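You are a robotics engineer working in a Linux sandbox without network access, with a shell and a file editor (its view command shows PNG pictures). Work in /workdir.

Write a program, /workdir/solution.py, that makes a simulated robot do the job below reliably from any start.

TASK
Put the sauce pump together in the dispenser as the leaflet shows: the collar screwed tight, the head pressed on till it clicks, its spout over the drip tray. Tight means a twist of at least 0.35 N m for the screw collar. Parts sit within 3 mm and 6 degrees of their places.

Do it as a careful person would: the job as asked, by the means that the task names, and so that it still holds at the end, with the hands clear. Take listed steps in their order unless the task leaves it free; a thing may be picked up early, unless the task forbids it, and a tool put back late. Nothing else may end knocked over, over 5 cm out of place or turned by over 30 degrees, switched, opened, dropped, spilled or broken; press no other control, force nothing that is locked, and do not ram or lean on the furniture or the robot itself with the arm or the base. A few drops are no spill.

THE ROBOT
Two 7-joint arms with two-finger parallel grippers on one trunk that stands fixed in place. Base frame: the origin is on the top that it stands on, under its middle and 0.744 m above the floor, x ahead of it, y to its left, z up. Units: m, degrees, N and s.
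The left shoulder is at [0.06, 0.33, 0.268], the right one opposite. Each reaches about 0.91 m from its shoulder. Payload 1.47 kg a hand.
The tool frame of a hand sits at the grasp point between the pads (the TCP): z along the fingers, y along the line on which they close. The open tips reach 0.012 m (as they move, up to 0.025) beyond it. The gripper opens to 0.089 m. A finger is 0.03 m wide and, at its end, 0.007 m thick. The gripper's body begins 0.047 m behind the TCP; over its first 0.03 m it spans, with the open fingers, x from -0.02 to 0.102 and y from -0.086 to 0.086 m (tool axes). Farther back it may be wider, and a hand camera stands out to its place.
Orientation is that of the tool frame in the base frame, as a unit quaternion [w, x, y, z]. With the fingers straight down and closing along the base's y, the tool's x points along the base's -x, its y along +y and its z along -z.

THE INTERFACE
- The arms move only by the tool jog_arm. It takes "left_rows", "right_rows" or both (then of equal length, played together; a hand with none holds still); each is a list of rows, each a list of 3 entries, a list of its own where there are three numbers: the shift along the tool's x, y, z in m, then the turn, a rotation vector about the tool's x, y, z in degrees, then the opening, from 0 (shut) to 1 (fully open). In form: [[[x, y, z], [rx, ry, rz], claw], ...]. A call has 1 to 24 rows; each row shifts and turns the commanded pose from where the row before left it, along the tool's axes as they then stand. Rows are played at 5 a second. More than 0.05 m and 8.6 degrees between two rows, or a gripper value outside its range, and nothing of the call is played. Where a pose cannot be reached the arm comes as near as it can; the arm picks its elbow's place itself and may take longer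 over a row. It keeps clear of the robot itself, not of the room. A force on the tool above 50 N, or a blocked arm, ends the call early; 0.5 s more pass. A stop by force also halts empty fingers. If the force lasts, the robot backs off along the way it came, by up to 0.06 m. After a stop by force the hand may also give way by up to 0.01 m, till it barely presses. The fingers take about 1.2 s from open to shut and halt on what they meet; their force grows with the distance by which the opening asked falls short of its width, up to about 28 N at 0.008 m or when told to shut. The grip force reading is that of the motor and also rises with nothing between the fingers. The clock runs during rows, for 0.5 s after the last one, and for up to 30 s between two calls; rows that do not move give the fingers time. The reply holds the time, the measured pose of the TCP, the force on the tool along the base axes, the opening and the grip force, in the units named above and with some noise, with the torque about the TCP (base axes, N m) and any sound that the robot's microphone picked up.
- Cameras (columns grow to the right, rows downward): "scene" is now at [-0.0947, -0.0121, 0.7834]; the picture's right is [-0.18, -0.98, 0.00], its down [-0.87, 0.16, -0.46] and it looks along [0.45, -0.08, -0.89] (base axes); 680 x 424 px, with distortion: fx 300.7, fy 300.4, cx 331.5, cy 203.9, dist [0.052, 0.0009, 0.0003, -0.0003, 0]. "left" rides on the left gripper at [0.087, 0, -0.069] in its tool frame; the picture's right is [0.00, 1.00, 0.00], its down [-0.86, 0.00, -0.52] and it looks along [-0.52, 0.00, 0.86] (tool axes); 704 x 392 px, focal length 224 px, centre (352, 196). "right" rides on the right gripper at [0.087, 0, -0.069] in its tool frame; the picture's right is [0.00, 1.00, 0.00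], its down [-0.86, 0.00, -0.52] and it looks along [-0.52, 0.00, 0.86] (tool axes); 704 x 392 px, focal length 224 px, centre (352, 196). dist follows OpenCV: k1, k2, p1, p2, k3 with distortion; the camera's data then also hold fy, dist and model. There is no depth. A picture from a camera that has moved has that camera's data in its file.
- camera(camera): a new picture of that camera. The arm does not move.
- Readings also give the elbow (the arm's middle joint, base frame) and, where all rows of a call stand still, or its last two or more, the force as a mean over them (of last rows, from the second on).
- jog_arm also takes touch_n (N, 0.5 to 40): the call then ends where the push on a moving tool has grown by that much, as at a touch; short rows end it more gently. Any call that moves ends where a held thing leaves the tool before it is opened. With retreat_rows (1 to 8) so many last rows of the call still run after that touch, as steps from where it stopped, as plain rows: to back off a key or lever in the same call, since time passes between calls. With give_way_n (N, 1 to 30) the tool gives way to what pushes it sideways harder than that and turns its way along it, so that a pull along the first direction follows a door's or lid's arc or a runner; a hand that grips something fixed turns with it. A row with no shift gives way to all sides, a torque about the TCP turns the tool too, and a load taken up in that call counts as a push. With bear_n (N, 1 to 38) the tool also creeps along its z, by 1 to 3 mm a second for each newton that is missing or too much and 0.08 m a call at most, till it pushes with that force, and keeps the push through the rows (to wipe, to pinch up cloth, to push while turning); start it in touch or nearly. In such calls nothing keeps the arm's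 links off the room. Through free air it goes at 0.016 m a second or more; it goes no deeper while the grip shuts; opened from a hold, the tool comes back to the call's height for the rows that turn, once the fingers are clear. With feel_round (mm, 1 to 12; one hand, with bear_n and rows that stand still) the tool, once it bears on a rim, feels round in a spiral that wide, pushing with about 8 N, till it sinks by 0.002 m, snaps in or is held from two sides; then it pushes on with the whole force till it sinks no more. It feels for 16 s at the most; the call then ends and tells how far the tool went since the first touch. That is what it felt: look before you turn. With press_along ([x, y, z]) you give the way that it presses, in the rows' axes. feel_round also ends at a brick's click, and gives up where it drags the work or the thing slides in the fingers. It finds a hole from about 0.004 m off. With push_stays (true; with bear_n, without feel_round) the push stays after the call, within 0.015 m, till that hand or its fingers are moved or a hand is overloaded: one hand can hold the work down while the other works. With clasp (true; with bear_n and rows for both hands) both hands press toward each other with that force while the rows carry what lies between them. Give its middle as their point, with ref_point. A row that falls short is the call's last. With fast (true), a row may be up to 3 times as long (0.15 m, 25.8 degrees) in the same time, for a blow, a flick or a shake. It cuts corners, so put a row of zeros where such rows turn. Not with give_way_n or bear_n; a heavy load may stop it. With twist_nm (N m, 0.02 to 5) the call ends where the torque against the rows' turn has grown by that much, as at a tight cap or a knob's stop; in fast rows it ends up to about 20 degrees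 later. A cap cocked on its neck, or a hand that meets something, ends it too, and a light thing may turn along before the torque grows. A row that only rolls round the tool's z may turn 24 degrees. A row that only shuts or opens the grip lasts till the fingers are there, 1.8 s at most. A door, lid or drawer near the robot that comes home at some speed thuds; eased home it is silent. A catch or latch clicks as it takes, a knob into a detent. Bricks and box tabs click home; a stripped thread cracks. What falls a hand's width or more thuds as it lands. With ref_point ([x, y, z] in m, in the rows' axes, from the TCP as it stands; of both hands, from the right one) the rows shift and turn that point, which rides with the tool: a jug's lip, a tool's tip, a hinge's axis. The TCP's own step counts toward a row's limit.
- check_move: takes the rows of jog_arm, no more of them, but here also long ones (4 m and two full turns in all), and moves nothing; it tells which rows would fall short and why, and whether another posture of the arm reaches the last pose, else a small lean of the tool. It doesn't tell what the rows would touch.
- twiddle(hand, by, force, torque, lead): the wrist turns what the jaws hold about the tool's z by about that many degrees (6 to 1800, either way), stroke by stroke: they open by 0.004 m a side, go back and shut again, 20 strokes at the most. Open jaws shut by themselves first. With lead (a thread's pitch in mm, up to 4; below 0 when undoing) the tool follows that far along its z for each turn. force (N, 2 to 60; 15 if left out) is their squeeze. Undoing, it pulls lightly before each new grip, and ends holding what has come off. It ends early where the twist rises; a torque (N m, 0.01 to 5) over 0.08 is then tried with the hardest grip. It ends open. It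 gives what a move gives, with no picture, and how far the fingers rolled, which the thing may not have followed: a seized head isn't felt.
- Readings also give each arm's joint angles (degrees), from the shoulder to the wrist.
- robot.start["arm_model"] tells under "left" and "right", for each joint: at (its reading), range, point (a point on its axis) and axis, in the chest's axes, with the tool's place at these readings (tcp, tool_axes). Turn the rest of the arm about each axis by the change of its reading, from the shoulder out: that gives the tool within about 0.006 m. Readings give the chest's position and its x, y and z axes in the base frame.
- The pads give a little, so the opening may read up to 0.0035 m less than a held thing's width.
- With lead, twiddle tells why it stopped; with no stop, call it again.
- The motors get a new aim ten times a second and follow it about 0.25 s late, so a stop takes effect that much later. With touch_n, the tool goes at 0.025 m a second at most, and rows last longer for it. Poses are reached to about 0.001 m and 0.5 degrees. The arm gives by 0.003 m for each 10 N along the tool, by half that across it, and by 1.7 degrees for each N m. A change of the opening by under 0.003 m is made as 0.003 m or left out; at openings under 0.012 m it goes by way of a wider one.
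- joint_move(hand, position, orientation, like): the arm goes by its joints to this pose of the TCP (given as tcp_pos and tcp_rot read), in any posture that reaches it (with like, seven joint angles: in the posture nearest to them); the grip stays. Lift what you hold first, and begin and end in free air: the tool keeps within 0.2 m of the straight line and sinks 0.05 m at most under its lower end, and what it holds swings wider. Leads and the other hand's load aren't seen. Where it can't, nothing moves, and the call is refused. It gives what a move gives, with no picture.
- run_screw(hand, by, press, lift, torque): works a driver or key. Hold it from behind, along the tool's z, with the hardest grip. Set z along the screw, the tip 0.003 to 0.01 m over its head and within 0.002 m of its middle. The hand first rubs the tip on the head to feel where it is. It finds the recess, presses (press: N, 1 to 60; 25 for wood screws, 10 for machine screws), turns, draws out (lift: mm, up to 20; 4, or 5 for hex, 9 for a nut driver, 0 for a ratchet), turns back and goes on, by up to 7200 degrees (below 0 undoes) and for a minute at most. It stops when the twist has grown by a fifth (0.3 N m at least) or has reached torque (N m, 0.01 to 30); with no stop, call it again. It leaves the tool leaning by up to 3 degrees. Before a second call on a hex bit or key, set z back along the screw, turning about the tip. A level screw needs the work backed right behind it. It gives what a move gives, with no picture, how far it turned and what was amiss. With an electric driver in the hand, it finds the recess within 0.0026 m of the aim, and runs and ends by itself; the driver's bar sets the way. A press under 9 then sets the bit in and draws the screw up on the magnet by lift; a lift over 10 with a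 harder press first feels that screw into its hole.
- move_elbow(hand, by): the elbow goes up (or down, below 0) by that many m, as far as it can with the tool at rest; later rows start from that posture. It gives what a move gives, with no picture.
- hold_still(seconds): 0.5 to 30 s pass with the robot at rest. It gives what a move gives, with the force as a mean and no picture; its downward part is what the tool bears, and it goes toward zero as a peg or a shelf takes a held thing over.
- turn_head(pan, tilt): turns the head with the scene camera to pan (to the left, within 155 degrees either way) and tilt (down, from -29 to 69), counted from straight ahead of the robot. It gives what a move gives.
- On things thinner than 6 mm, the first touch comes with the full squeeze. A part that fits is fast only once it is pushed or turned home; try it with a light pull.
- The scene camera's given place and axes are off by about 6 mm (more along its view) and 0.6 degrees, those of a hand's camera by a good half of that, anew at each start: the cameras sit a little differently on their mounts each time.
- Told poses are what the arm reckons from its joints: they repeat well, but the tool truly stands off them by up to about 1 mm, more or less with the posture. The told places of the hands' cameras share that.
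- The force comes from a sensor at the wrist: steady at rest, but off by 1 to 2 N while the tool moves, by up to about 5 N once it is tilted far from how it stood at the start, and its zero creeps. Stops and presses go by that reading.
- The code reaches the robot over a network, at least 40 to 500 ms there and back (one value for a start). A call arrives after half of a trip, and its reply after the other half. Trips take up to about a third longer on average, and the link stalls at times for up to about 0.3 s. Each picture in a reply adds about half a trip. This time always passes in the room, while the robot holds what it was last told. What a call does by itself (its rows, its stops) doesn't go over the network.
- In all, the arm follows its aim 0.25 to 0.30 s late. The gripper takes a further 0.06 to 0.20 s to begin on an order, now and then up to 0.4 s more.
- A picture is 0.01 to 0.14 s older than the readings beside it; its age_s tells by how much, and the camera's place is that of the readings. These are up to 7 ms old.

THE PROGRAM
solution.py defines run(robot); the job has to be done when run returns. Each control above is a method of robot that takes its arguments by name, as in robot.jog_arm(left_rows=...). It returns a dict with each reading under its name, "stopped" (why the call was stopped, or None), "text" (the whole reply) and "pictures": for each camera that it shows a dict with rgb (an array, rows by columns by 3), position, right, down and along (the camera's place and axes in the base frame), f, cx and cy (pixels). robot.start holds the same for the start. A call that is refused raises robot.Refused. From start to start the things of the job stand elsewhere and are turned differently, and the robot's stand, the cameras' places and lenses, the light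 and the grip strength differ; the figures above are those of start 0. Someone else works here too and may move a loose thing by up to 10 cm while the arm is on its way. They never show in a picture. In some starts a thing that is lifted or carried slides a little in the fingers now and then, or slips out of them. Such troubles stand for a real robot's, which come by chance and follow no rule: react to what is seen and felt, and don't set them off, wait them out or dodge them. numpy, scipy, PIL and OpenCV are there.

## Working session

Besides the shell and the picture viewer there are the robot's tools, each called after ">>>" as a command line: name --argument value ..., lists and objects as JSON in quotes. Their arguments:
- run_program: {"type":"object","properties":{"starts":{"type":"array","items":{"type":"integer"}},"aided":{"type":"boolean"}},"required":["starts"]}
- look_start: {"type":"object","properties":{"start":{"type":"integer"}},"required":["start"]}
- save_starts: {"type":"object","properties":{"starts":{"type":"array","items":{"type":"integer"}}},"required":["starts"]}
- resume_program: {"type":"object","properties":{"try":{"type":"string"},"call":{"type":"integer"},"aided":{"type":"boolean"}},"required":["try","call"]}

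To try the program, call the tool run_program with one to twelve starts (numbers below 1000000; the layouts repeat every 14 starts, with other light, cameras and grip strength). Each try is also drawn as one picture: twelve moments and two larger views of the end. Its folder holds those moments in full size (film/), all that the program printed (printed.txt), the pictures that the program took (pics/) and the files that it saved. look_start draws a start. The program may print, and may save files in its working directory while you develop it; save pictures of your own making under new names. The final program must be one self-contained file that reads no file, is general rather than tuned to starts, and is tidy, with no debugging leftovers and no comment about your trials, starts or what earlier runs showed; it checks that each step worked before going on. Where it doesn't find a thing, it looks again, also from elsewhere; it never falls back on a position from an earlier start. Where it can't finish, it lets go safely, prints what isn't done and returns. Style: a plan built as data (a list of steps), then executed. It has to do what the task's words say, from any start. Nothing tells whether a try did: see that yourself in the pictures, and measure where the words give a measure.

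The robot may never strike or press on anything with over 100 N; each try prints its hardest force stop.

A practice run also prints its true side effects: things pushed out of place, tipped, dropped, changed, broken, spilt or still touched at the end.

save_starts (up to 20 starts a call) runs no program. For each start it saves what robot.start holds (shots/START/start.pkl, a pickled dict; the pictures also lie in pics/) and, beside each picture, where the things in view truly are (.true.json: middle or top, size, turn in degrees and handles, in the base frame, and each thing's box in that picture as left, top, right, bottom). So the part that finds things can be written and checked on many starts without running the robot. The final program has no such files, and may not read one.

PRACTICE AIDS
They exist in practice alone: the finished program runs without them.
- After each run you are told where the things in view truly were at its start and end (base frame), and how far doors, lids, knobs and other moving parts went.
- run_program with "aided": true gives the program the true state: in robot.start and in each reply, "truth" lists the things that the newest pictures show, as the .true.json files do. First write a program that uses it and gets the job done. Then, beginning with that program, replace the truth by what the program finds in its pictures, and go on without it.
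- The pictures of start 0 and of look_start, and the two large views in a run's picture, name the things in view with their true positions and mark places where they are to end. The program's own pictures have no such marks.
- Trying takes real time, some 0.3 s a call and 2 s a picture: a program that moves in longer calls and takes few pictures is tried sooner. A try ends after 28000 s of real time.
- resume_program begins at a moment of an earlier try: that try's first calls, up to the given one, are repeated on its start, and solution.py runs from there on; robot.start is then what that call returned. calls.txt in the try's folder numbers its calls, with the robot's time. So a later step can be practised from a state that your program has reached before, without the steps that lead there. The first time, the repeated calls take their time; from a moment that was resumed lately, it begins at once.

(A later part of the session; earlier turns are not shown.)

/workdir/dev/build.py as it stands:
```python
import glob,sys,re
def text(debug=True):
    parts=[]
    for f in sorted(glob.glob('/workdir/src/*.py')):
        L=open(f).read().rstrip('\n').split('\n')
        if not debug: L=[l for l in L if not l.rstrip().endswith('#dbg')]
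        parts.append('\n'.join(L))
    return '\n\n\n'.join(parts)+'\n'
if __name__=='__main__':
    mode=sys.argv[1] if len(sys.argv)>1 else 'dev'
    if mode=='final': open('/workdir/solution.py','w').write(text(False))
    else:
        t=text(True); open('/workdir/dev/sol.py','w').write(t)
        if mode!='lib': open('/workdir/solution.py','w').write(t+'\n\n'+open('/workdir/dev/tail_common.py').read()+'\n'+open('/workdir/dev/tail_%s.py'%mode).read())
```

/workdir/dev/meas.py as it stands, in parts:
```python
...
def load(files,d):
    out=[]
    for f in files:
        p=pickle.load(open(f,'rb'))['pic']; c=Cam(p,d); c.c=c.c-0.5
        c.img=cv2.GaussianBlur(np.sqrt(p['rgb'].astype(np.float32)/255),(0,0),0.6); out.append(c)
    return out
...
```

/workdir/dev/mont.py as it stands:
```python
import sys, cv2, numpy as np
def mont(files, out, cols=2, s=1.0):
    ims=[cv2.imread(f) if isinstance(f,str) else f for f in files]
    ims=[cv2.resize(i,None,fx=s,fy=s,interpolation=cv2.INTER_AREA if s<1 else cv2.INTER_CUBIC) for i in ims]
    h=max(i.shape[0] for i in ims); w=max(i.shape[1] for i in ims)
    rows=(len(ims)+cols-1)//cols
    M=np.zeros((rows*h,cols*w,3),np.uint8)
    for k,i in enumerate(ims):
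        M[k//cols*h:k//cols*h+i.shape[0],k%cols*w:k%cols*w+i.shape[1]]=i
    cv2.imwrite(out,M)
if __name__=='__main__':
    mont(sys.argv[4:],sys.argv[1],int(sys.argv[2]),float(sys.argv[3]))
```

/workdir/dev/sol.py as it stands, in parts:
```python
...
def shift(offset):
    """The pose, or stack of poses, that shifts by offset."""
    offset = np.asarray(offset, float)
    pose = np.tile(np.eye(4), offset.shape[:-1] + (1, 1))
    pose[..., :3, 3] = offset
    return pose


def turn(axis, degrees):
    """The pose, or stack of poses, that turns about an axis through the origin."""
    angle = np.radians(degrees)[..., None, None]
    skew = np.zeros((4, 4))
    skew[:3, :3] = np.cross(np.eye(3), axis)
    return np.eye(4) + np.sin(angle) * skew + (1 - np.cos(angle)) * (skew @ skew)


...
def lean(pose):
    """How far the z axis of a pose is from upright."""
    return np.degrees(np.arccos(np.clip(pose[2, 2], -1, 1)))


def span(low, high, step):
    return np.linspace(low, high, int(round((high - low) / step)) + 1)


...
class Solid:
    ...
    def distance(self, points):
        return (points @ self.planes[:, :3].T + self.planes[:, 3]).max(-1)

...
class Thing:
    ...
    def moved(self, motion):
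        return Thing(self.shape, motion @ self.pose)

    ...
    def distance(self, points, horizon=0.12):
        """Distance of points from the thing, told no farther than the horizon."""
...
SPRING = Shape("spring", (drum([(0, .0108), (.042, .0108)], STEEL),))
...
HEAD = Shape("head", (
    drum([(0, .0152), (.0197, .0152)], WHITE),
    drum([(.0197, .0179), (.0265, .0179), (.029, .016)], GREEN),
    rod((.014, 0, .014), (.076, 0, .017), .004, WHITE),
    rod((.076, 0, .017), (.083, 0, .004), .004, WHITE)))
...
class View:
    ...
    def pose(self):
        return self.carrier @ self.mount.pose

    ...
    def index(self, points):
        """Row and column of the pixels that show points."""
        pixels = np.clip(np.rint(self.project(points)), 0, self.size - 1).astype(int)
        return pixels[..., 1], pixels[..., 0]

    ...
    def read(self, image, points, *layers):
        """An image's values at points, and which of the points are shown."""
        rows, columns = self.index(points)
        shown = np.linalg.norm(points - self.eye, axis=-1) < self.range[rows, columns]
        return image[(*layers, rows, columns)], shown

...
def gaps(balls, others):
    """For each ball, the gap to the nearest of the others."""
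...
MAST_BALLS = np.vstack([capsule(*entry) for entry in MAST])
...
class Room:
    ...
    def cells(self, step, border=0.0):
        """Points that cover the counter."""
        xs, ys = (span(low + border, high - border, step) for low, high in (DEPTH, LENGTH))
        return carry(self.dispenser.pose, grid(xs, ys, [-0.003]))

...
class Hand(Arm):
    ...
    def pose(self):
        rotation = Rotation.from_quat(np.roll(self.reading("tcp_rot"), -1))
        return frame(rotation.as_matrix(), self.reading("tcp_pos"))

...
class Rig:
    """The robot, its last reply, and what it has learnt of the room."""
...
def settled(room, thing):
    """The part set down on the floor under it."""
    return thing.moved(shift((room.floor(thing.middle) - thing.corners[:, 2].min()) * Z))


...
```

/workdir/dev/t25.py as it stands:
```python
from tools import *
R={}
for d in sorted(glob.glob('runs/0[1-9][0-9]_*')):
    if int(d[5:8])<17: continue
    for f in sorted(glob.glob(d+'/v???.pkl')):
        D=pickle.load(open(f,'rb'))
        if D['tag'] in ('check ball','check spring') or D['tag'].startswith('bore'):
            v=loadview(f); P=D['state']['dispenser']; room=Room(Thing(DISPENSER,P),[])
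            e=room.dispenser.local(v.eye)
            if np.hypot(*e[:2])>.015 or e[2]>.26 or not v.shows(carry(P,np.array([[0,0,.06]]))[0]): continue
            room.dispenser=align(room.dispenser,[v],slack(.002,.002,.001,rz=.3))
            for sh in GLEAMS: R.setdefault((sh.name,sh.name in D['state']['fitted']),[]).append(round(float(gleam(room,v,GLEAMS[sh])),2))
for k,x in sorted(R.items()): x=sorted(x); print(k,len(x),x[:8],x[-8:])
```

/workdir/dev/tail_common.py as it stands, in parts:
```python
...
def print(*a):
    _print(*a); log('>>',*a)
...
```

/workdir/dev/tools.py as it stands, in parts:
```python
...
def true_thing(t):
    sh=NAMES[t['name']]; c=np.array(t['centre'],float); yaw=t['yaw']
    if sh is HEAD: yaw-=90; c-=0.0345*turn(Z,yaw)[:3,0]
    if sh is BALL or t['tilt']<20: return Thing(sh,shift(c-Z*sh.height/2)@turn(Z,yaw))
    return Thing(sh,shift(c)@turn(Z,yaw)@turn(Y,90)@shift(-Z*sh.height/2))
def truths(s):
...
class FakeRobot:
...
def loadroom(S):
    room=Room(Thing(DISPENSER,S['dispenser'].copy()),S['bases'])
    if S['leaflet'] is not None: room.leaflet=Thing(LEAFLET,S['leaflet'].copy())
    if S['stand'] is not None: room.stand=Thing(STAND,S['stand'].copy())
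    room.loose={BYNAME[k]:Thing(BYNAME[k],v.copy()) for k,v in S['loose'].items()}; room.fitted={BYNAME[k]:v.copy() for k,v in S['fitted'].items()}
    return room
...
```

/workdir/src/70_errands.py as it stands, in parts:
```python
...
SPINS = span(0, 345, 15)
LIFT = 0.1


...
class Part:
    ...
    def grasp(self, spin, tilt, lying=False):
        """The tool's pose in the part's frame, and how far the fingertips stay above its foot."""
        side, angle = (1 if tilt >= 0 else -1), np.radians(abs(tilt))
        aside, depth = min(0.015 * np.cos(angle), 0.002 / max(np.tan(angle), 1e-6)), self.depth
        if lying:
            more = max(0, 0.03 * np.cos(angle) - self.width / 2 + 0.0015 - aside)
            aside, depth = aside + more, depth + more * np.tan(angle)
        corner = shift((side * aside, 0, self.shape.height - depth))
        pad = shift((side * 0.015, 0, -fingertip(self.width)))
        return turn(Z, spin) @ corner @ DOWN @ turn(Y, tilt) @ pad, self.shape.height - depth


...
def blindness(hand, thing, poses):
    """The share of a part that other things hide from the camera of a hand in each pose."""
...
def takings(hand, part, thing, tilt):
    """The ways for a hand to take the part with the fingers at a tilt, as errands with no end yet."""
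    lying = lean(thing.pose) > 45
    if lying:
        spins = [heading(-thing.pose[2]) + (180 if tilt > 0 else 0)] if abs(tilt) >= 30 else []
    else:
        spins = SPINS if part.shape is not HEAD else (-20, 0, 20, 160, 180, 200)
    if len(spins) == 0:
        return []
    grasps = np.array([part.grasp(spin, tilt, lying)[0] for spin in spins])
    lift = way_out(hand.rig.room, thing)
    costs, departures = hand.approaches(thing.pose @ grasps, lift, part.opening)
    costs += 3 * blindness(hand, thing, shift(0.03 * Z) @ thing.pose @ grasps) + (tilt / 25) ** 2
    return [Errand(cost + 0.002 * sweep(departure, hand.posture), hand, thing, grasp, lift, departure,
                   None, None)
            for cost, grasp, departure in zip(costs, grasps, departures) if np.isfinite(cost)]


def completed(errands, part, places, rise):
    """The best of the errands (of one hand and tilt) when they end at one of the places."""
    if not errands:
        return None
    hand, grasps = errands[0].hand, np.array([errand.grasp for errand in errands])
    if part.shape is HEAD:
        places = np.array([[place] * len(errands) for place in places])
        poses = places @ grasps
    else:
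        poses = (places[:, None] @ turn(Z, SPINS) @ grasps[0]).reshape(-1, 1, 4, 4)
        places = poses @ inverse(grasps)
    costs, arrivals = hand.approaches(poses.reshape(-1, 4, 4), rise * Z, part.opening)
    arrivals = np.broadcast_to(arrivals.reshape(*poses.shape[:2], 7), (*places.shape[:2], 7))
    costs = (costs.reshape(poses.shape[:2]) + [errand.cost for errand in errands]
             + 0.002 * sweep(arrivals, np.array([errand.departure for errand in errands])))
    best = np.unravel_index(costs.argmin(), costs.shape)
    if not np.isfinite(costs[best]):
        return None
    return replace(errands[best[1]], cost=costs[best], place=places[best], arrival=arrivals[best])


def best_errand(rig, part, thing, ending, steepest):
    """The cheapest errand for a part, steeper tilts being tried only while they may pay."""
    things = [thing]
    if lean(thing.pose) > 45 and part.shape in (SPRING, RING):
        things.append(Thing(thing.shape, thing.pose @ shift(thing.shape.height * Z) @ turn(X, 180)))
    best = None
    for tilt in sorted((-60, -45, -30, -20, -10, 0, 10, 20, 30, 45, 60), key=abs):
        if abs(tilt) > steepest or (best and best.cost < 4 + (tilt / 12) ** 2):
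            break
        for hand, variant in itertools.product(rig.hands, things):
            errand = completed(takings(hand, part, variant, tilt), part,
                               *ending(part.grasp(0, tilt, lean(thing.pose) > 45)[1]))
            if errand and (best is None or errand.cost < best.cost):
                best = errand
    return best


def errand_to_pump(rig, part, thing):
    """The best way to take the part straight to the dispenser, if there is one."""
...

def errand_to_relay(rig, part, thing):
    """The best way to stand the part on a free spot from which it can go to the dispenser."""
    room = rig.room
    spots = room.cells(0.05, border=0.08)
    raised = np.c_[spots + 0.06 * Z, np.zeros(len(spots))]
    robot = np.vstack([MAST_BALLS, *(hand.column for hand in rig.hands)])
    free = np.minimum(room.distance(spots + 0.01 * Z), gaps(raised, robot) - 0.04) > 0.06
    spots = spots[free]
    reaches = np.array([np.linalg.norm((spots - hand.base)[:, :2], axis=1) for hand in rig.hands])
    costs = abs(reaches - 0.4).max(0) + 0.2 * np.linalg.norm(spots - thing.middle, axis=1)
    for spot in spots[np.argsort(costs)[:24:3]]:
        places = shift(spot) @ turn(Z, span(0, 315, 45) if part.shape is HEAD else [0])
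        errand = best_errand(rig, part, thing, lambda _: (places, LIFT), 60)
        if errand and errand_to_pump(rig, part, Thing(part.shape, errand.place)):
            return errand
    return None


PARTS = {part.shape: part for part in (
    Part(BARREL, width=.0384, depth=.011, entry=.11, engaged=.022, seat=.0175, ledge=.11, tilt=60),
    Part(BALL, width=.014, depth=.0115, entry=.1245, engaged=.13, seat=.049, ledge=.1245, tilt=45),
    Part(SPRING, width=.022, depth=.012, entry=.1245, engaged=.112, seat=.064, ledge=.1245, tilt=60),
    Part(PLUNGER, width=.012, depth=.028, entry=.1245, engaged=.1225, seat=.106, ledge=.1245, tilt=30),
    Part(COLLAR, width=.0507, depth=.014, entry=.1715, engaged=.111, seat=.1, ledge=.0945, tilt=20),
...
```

```bash
cd /workdir && python - <<'EOF'
def sub(f,a,b,n=1):
    t=open(f).read(); assert t.count(a)>=1,(f,a); open(f,'w').write(t.replace(a,b,n))
e='src/70_errands.py'
sub(e,'''            more = max(0, 0.03 * np.cos(angle) - self.width / 2 + 0.0015 - aside)
            aside, depth = aside + more, depth + more * np.tan(angle)
''','''            more = max(-0.008, 0.03 * np.cos(angle) - self.width / 2 + 0.0015) - aside
            aside, depth = aside + more, depth + max(more, 0) * np.tan(angle)
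''')
sub(e,'''    if part.shape is HEAD:
        places = np.array''','''    if part.shape is HEAD or lean(places[0]) > 45:
        places = np.array''')
sub(e,'''    for tilt in sorted((-60, -45, -30, -20, -10, 0, 10, 20, 30, 45, 60), key=abs):
''','''    for tilt in sorted({*TILTS, *-TILTS}, key=abs):
''')
sub(e,'''LIFT = 0.1
''','''TILTS = np.array([0, 10, 20, 30, 45, 60, 75, 90])  # of the fingers against a part's axis
LIFT = 0.1
''')
sub(e,'''    costs += 3 * blindness(hand, thing, shift(0.03 * Z) @ thing.pose @ grasps) + (tilt / 25) ** 2
''','''    slant = 180 - lean(thing.pose @ grasps[0])
    costs += 3 * blindness(hand, thing, shift(0.03 * Z) @ thing.pose @ grasps) + (slant / 25) ** 2
''')
t=open(e).read()
i=t.index('def errand_to_relay('); j=t.index('PARTS = {')
t=t[:i]+'''def errand_to_spot(rig, part, thing, spot):
    """The best way to stand the part upright on a spot, if there is one."""
    places = shift(spot) @ turn(Z, span(0, 315, 45) if part.shape is HEAD else [0])
    return best_errand(rig, part, thing, lambda _: (places, LIFT), 60)


def free_spots(rig, thing):
    """Some roomy spots on the counter, those that both hands reach well first."""
    spots = rig.room.cells(0.05, border=0.08)
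    raised = np.c_[spots + 0.06 * Z, np.zeros(len(spots))]
    robot = np.vstack([MAST_BALLS, *(hand.column for hand in rig.hands)])
    free = np.minimum(rig.room.distance(spots + 0.01 * Z, [thing.shape]), gaps(raised, robot) - 0.04)
    spots = spots[free > 0.06]
    reaches = np.array([np.linalg.norm((spots - hand.base)[:, :2], axis=1) for hand in rig.hands])
    costs = abs(reaches - 0.4).max(0) + 0.2 * np.linalg.norm(spots - thing.middle, axis=1)
    return spots[np.argsort(costs)[:24:3]]


def errand_to_relay(rig, part, thing):
    """A way to put the part down where it is easier to take: upright, or else lying as it does."""
    spots = free_spots(rig, thing)
    for spot in spots:
        errand = errand_to_spot(rig, part, thing, spot)
        if errand and errand_to_pump(rig, part, Thing(part.shape, errand.place)):
            return errand
    for spot, angle in itertools.product(spots, range(0, 360, 72)) if lean(thing.pose) > 45 else ():
        laid = settled(rig.room, thing.moved(shift(spot) @ turn(Z, angle) @ shift(-thing.middle)))
        onward = errand_to_pump(rig, part, laid) or errand_to_spot(rig, part, laid, spot)
        if onward and onward.cost < 8:
            errand = best_errand(rig, part, thing, lambda _: (laid.pose[None], LIFT), 90)
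            if errand:
                return errand
    return None


'''+t[j:]
open(e,'w').write(t)
sub('dev/tools.py',"shift(c)@turn(Z,yaw)@turn(Y,90)","shift(c)@turn(Z,yaw+90)@turn(Y,90)")
sub('dev/t25.py',"sh.name in D['state']['fitted'])","sh.name in D['state']['fitted'] or D['tag'].endswith('spring'),D['tag'].endswith('spring'))")
EOF
cat >> dev/tools.py <<'EOF'
def rigof(d,f='end.pkl'):
    D=pickle.load(open(d+'/start.pkl','rb')); rig=Rig(FakeRobot(D)); S=pickle.load(open(d+'/'+f,'rb')); S=S.get('state',S); rig.room=loadroom(S)
    for h in rig.hands: h.mount.pose=S['mounts'][h.name]
    return rig
def chain(rig,part,t):
    out=[]
    for k in range(4):
        t0=time.time(); rig.room.loose[part.shape]=t; d=errand_to_pump(rig,part,t); e=d or errand_to_relay(rig,part,t)
        if not e: return out+['NONE %.0fs'%(time.time()-t0)]
        out.append('%s %s c%.1f tilt%.0f lean%.0f %.0fs'%('pump' if d else 'relay',e.hand.name[0],e.cost,180-lean(e.grasp),lean(e.place),time.time()-t0))
        if d: return out
        t=Thing(part.shape,e.place)
    return out+['LONG']
EOF
cat > dev/t26.py <<'EOF'
from tools import *
for d in sys.argv[1:]:
    rig=rigof(d); print(d,chain(rig,PARTS[SPRING],rig.room.loose[SPRING]))
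EOF
python dev/t26.py runs/022_start118 runs/022_start119; python dev/t25.py
```

```text
runs/022_start118 ['relay r c1.5 tilt90 lean90 4s', 'pump r c5.3 tilt45 lean0 0s']
runs/022_start119 ['NONE 33s']
('ball', False, False) 4 [0.04, 0.05, 0.08, 0.09] [0.04, 0.05, 0.08, 0.09]
('ball', True, False) 10 [0.37, 0.42, 0.45, 0.51, 0.51, 0.53, 0.58, 0.63] [0.45, 0.51, 0.51, 0.53, 0.58, 0.63, 0.7, 0.72]
('ball', True, True) 87 [0.13, 0.14, 0.14, 0.17, 0.19, 0.19, 0.2, 0.2] [0.61, 0.62, 0.65, 0.66, 0.69, 0.71, 0.83, 1.32]
('spring', False, False) 14 [-0.03, -0.02, -0.02, -0.02, -0.01, -0.01, -0.01, 0.0] [-0.01, 0.0, 0.0, 0.0, -0.0, -0.0, 0.01, 0.01]
('spring', True, True) 87 [0.34, 0.34, 0.35, 0.35, 0.36, 0.37, 0.38, 0.38] [0.61, 0.61, 0.61, 0.61, 0.62, 0.63, 0.68, 0.68]
```

```bash
cd /workdir && ls src dev runs && wc -l src/*.py && cat src/00_head.py src/10_geometry.py src/20_shapes.py
```

```text
dev:
__pycache__
ba.py
base.py
body.py
build.py
exp.py
fing.py
kin.py
layouts_raw.pkl
lg.sh
m1.py
m2.py
m3.py
meas.py
mont.py
ortho.py
ortho_p.py
par.sh
sol.py
t1.py
t10.py
t11.py
t12.py
t13.py
t14.py
t15.py
t16.py
t17.py
t18.py
t19.py
t2.py
t20.py
t21.py
t22.py
t23.py
t24.py
t25.py
t26.py
t3.py
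t4.py
t5.py
t6.py
t7.py
t8.py
t9.py
tail_a.py
tail_b.py
tail_common.py
tail_main.py
tail_survey.py
tools.py

runs:
002_start0
003_start0
005_start0
006_start18
007_start32
008_start32
009_start32
010_start32
011_start32
012_start32
013_start0
014_start1
015_start14
015_start2
015_start3
015_start4
015_start5
015_start6
015_start7
016_start10
016_start11
016_start12
016_start13
016_start8
016_start9
017_start17
017_start4
018_start4
019_start12
019_start4
020_start4
021_start4
022_start112
022_start113
022_start114
022_start115
022_start117
022_start118
022_start119

src:
00_head.py
10_geometry.py
20_shapes.py
30_vision.py
40_body.py
50_room.py
60_motion.py
70_errands.py
72_finding.py
75_survey.py
80_handling.py
85_pump.py
90_plan.py
   21 src/00_head.py
  190 src/10_geometry.py
   72 src/20_shapes.py
  304 src/30_vision.py
  157 src/40_body.py
  107 src/50_room.py
  292 src/60_motion.py
  186 src/70_errands.py
  158 src/72_finding.py
   97 src/75_survey.py
   91 src/80_handling.py
  286 src/85_pump.py
  169 src/90_plan.py
 2130 total
"""Puts the sauce pump together in its dispenser, in the order of the leaflet.

The scene camera finds the dispenser and the furniture.  The hand cameras, calibrated
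on their own fingers, find the parts and check every step.  Each part is fetched by
the arm and with the grasp that keep clear of everything both where it lies and at
the dispenser.  Lengths are in m, angles in degrees, poses are 4 x 4 matrices.
"""
import itertools
from dataclasses import dataclass, replace
from functools import cached_property, lru_cache

import cv2
import numpy as np
from scipy.sparse.csgraph import dijkstra
from scipy.spatial import ConvexHull
from scipy.spatial.transform import Rotation


class Setback(Exception):
    """Something did not work this time and may be tried again."""

# ---------------------------------------------------------------- geometry

X, Y, Z = np.eye(3)


def unit(vectors):
    return vectors / (np.linalg.norm(vectors, axis=-1, keepdims=True) + 1e-12)


def shift(offset):
    """The pose, or stack of poses, that shifts by offset."""
    offset = np.asarray(offset, float)
    pose = np.tile(np.eye(4), offset.shape[:-1] + (1, 1))
    pose[..., :3, 3] = offset
    return pose


def turn(axis, degrees):
    """The pose, or stack of poses, that turns about an axis through the origin."""
    angle = np.radians(degrees)[..., None, None]
    skew = np.zeros((4, 4))
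    skew[:3, :3] = np.cross(np.eye(3), axis)
    return np.eye(4) + np.sin(angle) * skew + (1 - np.cos(angle)) * (skew @ skew)


def frame(rotation, origin):
    pose = shift(origin)
    pose[:3, :3] = rotation
    return pose


def twist(step):
    """The pose for a shift and a rotation vector in radians."""
    return frame(Rotation.from_rotvec(step[3:]).as_matrix(), step[:3])


def carry(pose, points):
    return points @ np.swapaxes(pose[..., :3, :3], -1, -2) + pose[..., None, :3, 3]


def wrap(degrees):
    return (degrees + 180) % 360 - 180


def heading(vector):
    return np.degrees(np.arctan2(vector[..., 1], vector[..., 0]))


def lean(pose):
    """How far the z axis of a pose is from upright."""
    return np.degrees(np.arccos(np.clip(pose[2, 2], -1, 1)))


def span(low, high, step):
    return np.linspace(low, high, int(round((high - low) / step)) + 1)


def grid(*axes):
    return np.stack(np.meshgrid(*axes, indexing="ij"), -1).reshape(-1, len(axes)).astype(float)


def patch(reach, step):
    """Level offsets that fill a square."""
    side = span(-reach, reach, step)
    return grid(side, side, [0])


inverse = np.linalg.inv
DOWN = turn(Y, 180)


class Solid:
    """A convex body of one colour."""

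    def __init__(self, corners, colour, spacing):
        hull = ConvexHull(corners)
        self.corners, self.colour = corners, colour
        self.planes = np.unique(hull.equations.round(6), axis=0)
        self.middle = (corners.min(0) + corners.max(0)) / 2
        self.radius = np.linalg.norm(corners - self.middle, axis=1).max()
        samples = []
        for face, neighbours in enumerate(hull.neighbors):
            for opposite, other in enumerate(neighbours):
                normals = hull.equations[[face, other], :3]
                if other > face and normals[0] @ normals[1] < 0.9999:
                    a, b = corners[np.delete(hull.simplices[face], opposite)]
                    count = int(np.ceil(np.linalg.norm(b - a) / spacing))
                    samples += [(a + (b - a) * (k + 0.5) / count, unit(b - a), *normals)
                                for k in range(count)]
        self.edges = np.array(samples).transpose(1, 0, 2)
        self.core = self.middle + 0.8 * (corners - self.middle)

    def distance(self, points):
        return (points @ self.planes[:, :3].T + self.planes[:, 3]).max(-1)

    def outline(self, eye):
        """Points and tangents of the creases and of the silhouette."""
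        points, along, one, other = self.edges
        sight = eye - points
        facing = ((one * sight).sum(1) > 0).astype(int) + ((other * sight).sum(1) > 0)
        crease = (one * other).sum(1) < 0.6
        keep = (facing == 1) | (crease & (facing == 2))
        tangents = np.where(crease[:, None], along, unit(np.cross(one + other, sight)))
        return points[keep], tangents[keep]

    def hides(self, points, eye):
        outside = points @ self.planes[:, :3].T + self.planes[:, 3] + 3e-4
        rate = (eye - points) @ self.planes[:, :3].T
        crossing = -outside / np.where(abs(rate) < 1e-12, 1e-12, rate)
        enter = np.where(rate < 0, crossing, 0).max(1)
        leave = np.where(rate >= 0, crossing, 1).min(1)
        return np.maximum(enter, 0) < np.minimum(leave, 1)


def box(xs, ys, zs, colour=None, spacing=0.008):
    return Solid(grid(xs, ys, zs), colour, spacing)


def circle(z, radius, count=32):
    angle = np.arange(count) * 2 * np.pi / count
    return np.c_[radius * np.cos(angle), radius * np.sin(angle), np.full(count, z)]


def drum(profile, colour=None, pose=np.eye(4), count=24):
    """A solid of revolution from (height, radius) pairs."""
    rings = [circle(z, radius / np.cos(np.pi / count), count) for z, radius in profile]
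    size = max(radius for _, radius in profile)
    return Solid(carry(pose, np.vstack(rings)), colour, max(0.002, size * 7 / count))


@dataclass(frozen=True, eq=False)
class Shape:
    """Convex solids, and the rims of the holes in them."""
    name: str
    solids: tuple
    rims: tuple = ()

    @cached_property
    def corners(self):
        return np.vstack([solid.corners for solid in self.solids])

    @cached_property
    def height(self):
        return self.corners[:, 2].max()

    def hides(self, points, eye):
        return np.any([solid.hides(points, eye) for solid in self.solids], axis=0)

    def outline(self, eye):
        pieces = [solid.outline(eye) for solid in self.solids]
        pieces += [(points, unit(np.cross(Z, points))) for points in self.rims]
        points, tangents = (np.vstack(column) for column in zip(*pieces))
        seen = ~self.hides(points, eye)
        return points[seen], tangents[seen]


@dataclass(eq=False)
class Thing:
    shape: Shape
    pose: np.ndarray

    @property
    def middle(self):
        return self.pose[:3, 3] + self.pose[:3, 2] * self.shape.height / 2

    @property
    def corners(self):
        return carry(self.pose, self.shape.corners)

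    def moved(self, motion):
        return Thing(self.shape, motion @ self.pose)

    def local(self, points):
        return (points - self.pose[:3, 3]) @ self.pose[:3, :3]

    def outline(self, eye):
        points, tangents = self.shape.outline(self.local(eye))
        return carry(self.pose, points), tangents @ self.pose[:3, :3].T

    def hides(self, points, eye):
        return self.shape.hides(self.local(points), self.local(eye))

    def distance(self, points, horizon=0.12):
        """Distance of points from the thing, told no farther than the horizon."""
        local = self.local(points)
        distance = np.full(points.shape[:-1], horizon)
        for solid in self.shape.solids:
            near = ((local - solid.middle) ** 2).sum(-1) < (solid.radius + horizon) ** 2
            distance[near] = np.minimum(distance[near], solid.distance(local[near]))
        return distance
# ---------------------------------------------------------------- what the things look like

WHITE, STEEL, BLACK, GREEN, FLOOR = range(1, 6)


def rod(start, end, radius, colour):
    run = np.subtract(end, start)
    pose = shift(start) @ turn(Y, 90 - np.degrees(np.arctan2(run[2], run[0])))
    return drum([(0, radius), (np.linalg.norm(run), radius)], colour, pose, 12)


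BARREL = Shape("barrel", (
    drum([(0, .0068), (.022, .0068)], WHITE),
    drum([(.022, .0068), (.033, .0154), (.094, .0154)], WHITE),
    drum([(.094, .0194), (.107, .0194)], WHITE)), (circle(.107, .0125),))
BALL = Shape("ball", (
    drum([(.007 * (1 - np.cos(a)), .007 * np.sin(a)) for a in np.radians(span(4, 176, 21.5))],
         STEEL, count=16),))
SPRING = Shape("spring", (drum([(0, .0108), (.042, .0108)], STEEL),))
PLUNGER = Shape("plunger", (
    drum([(0, .0115), (.015, .0115)], WHITE),
    drum([(.015, .006), (.055, .006)], STEEL),
    drum([(.055, .0048), (.0645, .0048), (.0655, .004)], STEEL, count=16)))
COLLAR = Shape("collar", (drum([(0, .0253), (.028, .0253)], BLACK, count=32),),
               (circle(.028, .007), circle(0, .021)))
RING = Shape("portion ring", (drum([(0, .0123), (.014, .0123)], GREEN),),
             (circle(.014, .007), circle(0, .007)))
HEAD = Shape("head", (
    drum([(0, .0152), (.0197, .0152)], WHITE),
    drum([(.0197, .0179), (.0265, .0179), (.029, .016)], GREEN),
    rod((.014, 0, .014), (.076, 0, .017), .004, WHITE),
    rod((.076, 0, .017), (.083, 0, .004), .004, WHITE)))

DISPENSER = Shape("dispenser", (
    box((-.07, .125), (-.075, .075), (-.003, 0), FLOOR),
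    box((.062, .118), (-.048, .048), (0, .005), FLOOR),
    drum([(0, .055), (.09, .055)], count=48),
    drum([(.09, .0565), (.0945, .0565)], count=48),
    drum([(.0945, .02), (.11, .02)])), (circle(.11, .0162),))
DEPTH, LENGTH = (-.465, .385), (-.65, .65)  # the counter that the dispenser is screwed to
SCREWS = grid((-.06, .1155), (-.0655, .0655), [0])
FITTINGS = Shape("screws", tuple(drum([(0, .0035), (.002, .0035)], pose=shift(screw), count=8)
                                 for screw in SCREWS))
STAND = Shape("drying stand", (
    box((-.104, .104), (-.0315, .0315), (0, .008), FLOOR),
    drum([(.008, .0195), (.062, .0195)], pose=shift(-.075 * X)),
    drum([(.008, .006), (.016, .006)], count=12),
    drum([(.008, .006), (.016, .006)], pose=shift(.07 * X), count=12)))
CARD = np.array([(x, y, z) for x in (-.21, .21) for y, z in ((-.0965, 0), (.038, .265))])
LEAFLET = Shape("leaflet", (Solid(np.vstack([CARD, CARD + .001 * Y]), None, .012),))
TENT = Shape("leaflet with its prop", (
    Solid(np.vstack([CARD, grid((-.21, .21), [.0965], [0])]), None, .02),))
FOOTPLATE = Shape("footplate", (box((-.075, .075), (-.075, .075), (-.012, .004)),
                                drum([(0, .065), (.016, .065)])))

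FULL_OPENING = 0.0887


def fingertip(width):
    """How far the fingertips reach beyond the TCP at an opening."""
    return np.sqrt(0.055 ** 2 - (width / 2 - 0.0087) ** 2) - 0.030


@lru_cache(maxsize=None)
def fingers(width):
    """The two finger plates with their pads, in the tool frame."""
    tip, solids = fingertip(width), []
    for side in (1, -1):
        face, seam, back = side * (width / 2 + np.array([0.0003, 0.002, 0.008]))
        solids += [box((-.015, .015), (seam, back), (tip - .04, tip), spacing=0.002),
                   box((-.014, .014), (face, seam), (tip - .039, tip - .001), spacing=0.002)]
    return Shape("fingers", tuple(solids))
```

```bash
cd /workdir && cat src/70_errands.py
```

```text
# ---------------------------------------------------------------- choosing grasps

FINGER_PLAY = 0.014  # how much wider than a part the fingers come down
SPINS = span(0, 345, 15)
TILTS = np.array([0, 10, 20, 30, 45, 60, 75, 90])  # of the fingers against a part's axis
LIFT = 0.1


@dataclass(frozen=True)
class Part:
    """How a part is held and where it goes.  Heights are above the dispenser's plate."""
    shape: Shape
    width: float  # where it is gripped
    depth: float  # how far the fingertips go below its top
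    entry: float  # the height of its foot where it meets the pump
    engaged: float  # the height of its foot below which it has surely gone in
    seat: float  # the height of its foot when it is in place
    ledge: float  # the height of what is then under the fingertips
    tilt: float  # how far the fingers may slant when they put it in

    @property
    def opening(self):
        return self.width + FINGER_PLAY

    def seated(self, room, rise=0.0):
        return Thing(self.shape, room.dispenser.pose @ shift((self.seat + rise) * Z))

    def grasp(self, spin, tilt, lying=False):
        """The tool's pose in the part's frame, and how far the fingertips stay above its foot."""
        side, angle = (1 if tilt >= 0 else -1), np.radians(abs(tilt))
        aside, depth = min(0.015 * np.cos(angle), 0.002 / max(np.tan(angle), 1e-6)), self.depth
        if lying:
            more = max(-0.008, 0.03 * np.cos(angle) - self.width / 2 + 0.0015) - aside
            aside, depth = aside + more, depth + max(more, 0) * np.tan(angle)
        corner = shift((side * aside, 0, self.shape.height - depth))
        pad = shift((side * 0.015, 0, -fingertip(self.width)))
        return turn(Z, spin) @ corner @ DOWN @ turn(Y, tilt) @ pad, self.shape.height - depth


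@dataclass
class Errand:
    """One hand's way of taking a part from where it is to a place."""
    cost: float
    hand: Hand
    thing: Thing
    grasp: np.ndarray  # the tool in the part's frame
    lift: np.ndarray  # from the grasp to where the hand hovers
    departure: np.ndarray  # the posture in which it hovers there
    place: np.ndarray  # the part's pose where it is let go
    arrival: np.ndarray  # the posture in which it hovers over that


def way_out(room, thing):
    """The lift, as upright as may be, on which a part keeps clear of what is round it."""
    balls = filling(thing.shape)
    balls[:, :3] = carry(thing.pose, balls[:, :3])
    robot = np.vstack([MAST_BALLS, *(plate.pose[:, 3] * (1, 1, 0, 0) + capsule(*LINKS[0][1:])
                                     for plate in room.footplates)])
    lifts = patch(0.04, 0.02) + LIFT * Z
    path = balls + np.pad(lifts[:, None, None] * span(0.1, 1, 0.1)[:, None, None], [(0, 0)] * 3 + [(0, 1)])
    gap = np.minimum(room.distance(path[..., :3], [thing.shape]) - path[..., 3], gaps(path, robot))
    cost = np.exp(-gap.min(2) / 0.004).sum(1) + 20 * np.linalg.norm(lifts[:, :2], axis=1)
    return lifts[cost.argmin()]


def blindness(hand, thing, poses):
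    """The share of a part that other things hide from the camera of a hand in each pose."""
    others = [other for other in hand.rig.room.things if other.shape is not thing.shape
              and other.distance(thing.middle[None])[0] < 0.11]
    points = carry(thing.pose, thing.shape.corners[::7])
    eyes = np.repeat((poses @ hand.mount.pose)[:, :3, 3], len(points), axis=0)
    hidden = np.zeros(len(eyes), bool)
    for other in others:
        hidden |= other.hides(np.tile(points, (len(poses), 1)), eyes)
    return hidden.reshape(len(poses), -1).mean(1)


def takings(hand, part, thing, tilt):
    """The ways for a hand to take the part with the fingers at a tilt, as errands with no end yet."""
    lying = lean(thing.pose) > 45
    if lying:
        spins = [heading(-thing.pose[2]) + (180 if tilt > 0 else 0)] if abs(tilt) >= 30 else []
    else:
        spins = SPINS if part.shape is not HEAD else (-20, 0, 20, 160, 180, 200)
    if len(spins) == 0:
        return []
    grasps = np.array([part.grasp(spin, tilt, lying)[0] for spin in spins])
    lift = way_out(hand.rig.room, thing)
    costs, departures = hand.approaches(thing.pose @ grasps, lift, part.opening)
    slant = 180 - lean(thing.pose @ grasps[0])
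    costs += 3 * blindness(hand, thing, shift(0.03 * Z) @ thing.pose @ grasps) + (slant / 25) ** 2
    return [Errand(cost + 0.002 * sweep(departure, hand.posture), hand, thing, grasp, lift, departure,
                   None, None)
            for cost, grasp, departure in zip(costs, grasps, departures) if np.isfinite(cost)]


def completed(errands, part, places, rise):
    """The best of the errands (of one hand and tilt) when they end at one of the places."""
    if not errands:
        return None
    hand, grasps = errands[0].hand, np.array([errand.grasp for errand in errands])
    if part.shape is HEAD or lean(places[0]) > 45:
        places = np.array([[place] * len(errands) for place in places])
        poses = places @ grasps
    else:
        poses = (places[:, None] @ turn(Z, SPINS) @ grasps[0]).reshape(-1, 1, 4, 4)
        places = poses @ inverse(grasps)
    costs, arrivals = hand.approaches(poses.reshape(-1, 4, 4), rise * Z, part.opening)
    arrivals = np.broadcast_to(arrivals.reshape(*poses.shape[:2], 7), (*places.shape[:2], 7))
    costs = (costs.reshape(poses.shape[:2]) + [errand.cost for errand in errands]
             + 0.002 * sweep(arrivals, np.array([errand.departure for errand in errands])))
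    best = np.unravel_index(costs.argmin(), costs.shape)
    if not np.isfinite(costs[best]):
        return None
    return replace(errands[best[1]], cost=costs[best], place=places[best], arrival=arrivals[best])


def best_errand(rig, part, thing, ending, steepest):
    """The cheapest errand for a part, steeper tilts being tried only while they may pay."""
    things = [thing]
    if lean(thing.pose) > 45 and part.shape in (SPRING, RING):
        things.append(Thing(thing.shape, thing.pose @ shift(thing.shape.height * Z) @ turn(X, 180)))
    best = None
    for tilt in sorted({*TILTS, *-TILTS}, key=abs):
        if abs(tilt) > steepest or (best and best.cost < 4 + (tilt / 12) ** 2):
            break
        for hand, variant in itertools.product(rig.hands, things):
            errand = completed(takings(hand, part, variant, tilt), part,
                               *ending(part.grasp(0, tilt, lean(thing.pose) > 45)[1]))
            if errand and (best is None or errand.cost < best.cost):
                best = errand
    return best


def errand_to_pump(rig, part, thing):
    """The best way to take the part straight to the dispenser, if there is one."""
    def ending(free_length):
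        foot = max(part.seat, part.ledge + 0.0025 - free_length)
        return part.seated(rig.room, foot - part.seat).pose[None], part.entry + 0.03 - foot

    return best_errand(rig, part, thing, ending, part.tilt)


def errand_to_spot(rig, part, thing, spot):
    """The best way to stand the part upright on a spot, if there is one."""
    places = shift(spot) @ turn(Z, span(0, 315, 45) if part.shape is HEAD else [0])
    return best_errand(rig, part, thing, lambda _: (places, LIFT), 60)


def free_spots(rig, thing):
    """Some roomy spots on the counter, those that both hands reach well first."""
    spots = rig.room.cells(0.05, border=0.08)
    raised = np.c_[spots + 0.06 * Z, np.zeros(len(spots))]
    robot = np.vstack([MAST_BALLS, *(hand.column for hand in rig.hands)])
    free = np.minimum(rig.room.distance(spots + 0.01 * Z, [thing.shape]), gaps(raised, robot) - 0.04)
    spots = spots[free > 0.06]
    reaches = np.array([np.linalg.norm((spots - hand.base)[:, :2], axis=1) for hand in rig.hands])
    costs = abs(reaches - 0.4).max(0) + 0.2 * np.linalg.norm(spots - thing.middle, axis=1)
    return spots[np.argsort(costs)[:24:3]]


def errand_to_relay(rig, part, thing):
    """A way to put the part down where it is easier to take: upright, or else lying as it does."""
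    spots = free_spots(rig, thing)
    for spot in spots:
        errand = errand_to_spot(rig, part, thing, spot)
        if errand and errand_to_pump(rig, part, Thing(part.shape, errand.place)):
            return errand
    for spot, angle in itertools.product(spots, range(0, 360, 72)) if lean(thing.pose) > 45 else ():
        laid = settled(rig.room, thing.moved(shift(spot) @ turn(Z, angle) @ shift(-thing.middle)))
        onward = errand_to_pump(rig, part, laid) or errand_to_spot(rig, part, laid, spot)
        if onward and onward.cost < 8:
            errand = best_errand(rig, part, thing, lambda _: (laid.pose[None], LIFT), 90)
            if errand:
                return errand
    return None


PARTS = {part.shape: part for part in (
    Part(BARREL, width=.0384, depth=.011, entry=.11, engaged=.022, seat=.0175, ledge=.11, tilt=60),
    Part(BALL, width=.014, depth=.0115, entry=.1245, engaged=.13, seat=.049, ledge=.1245, tilt=45),
    Part(SPRING, width=.022, depth=.012, entry=.1245, engaged=.112, seat=.064, ledge=.1245, tilt=60),
    Part(PLUNGER, width=.012, depth=.028, entry=.1245, engaged=.1225, seat=.106, ledge=.1245, tilt=30),
    Part(COLLAR, width=.0507, depth=.014, entry=.1715, engaged=.111, seat=.1, ledge=.0945, tilt=20),
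    Part(RING, width=.0243, depth=.011, entry=.1715, engaged=.131, seat=.128, ledge=.128, tilt=45),
    Part(HEAD, width=.0359, depth=.012, entry=.1715, engaged=.174, seat=.16, ledge=.142, tilt=20))}
```

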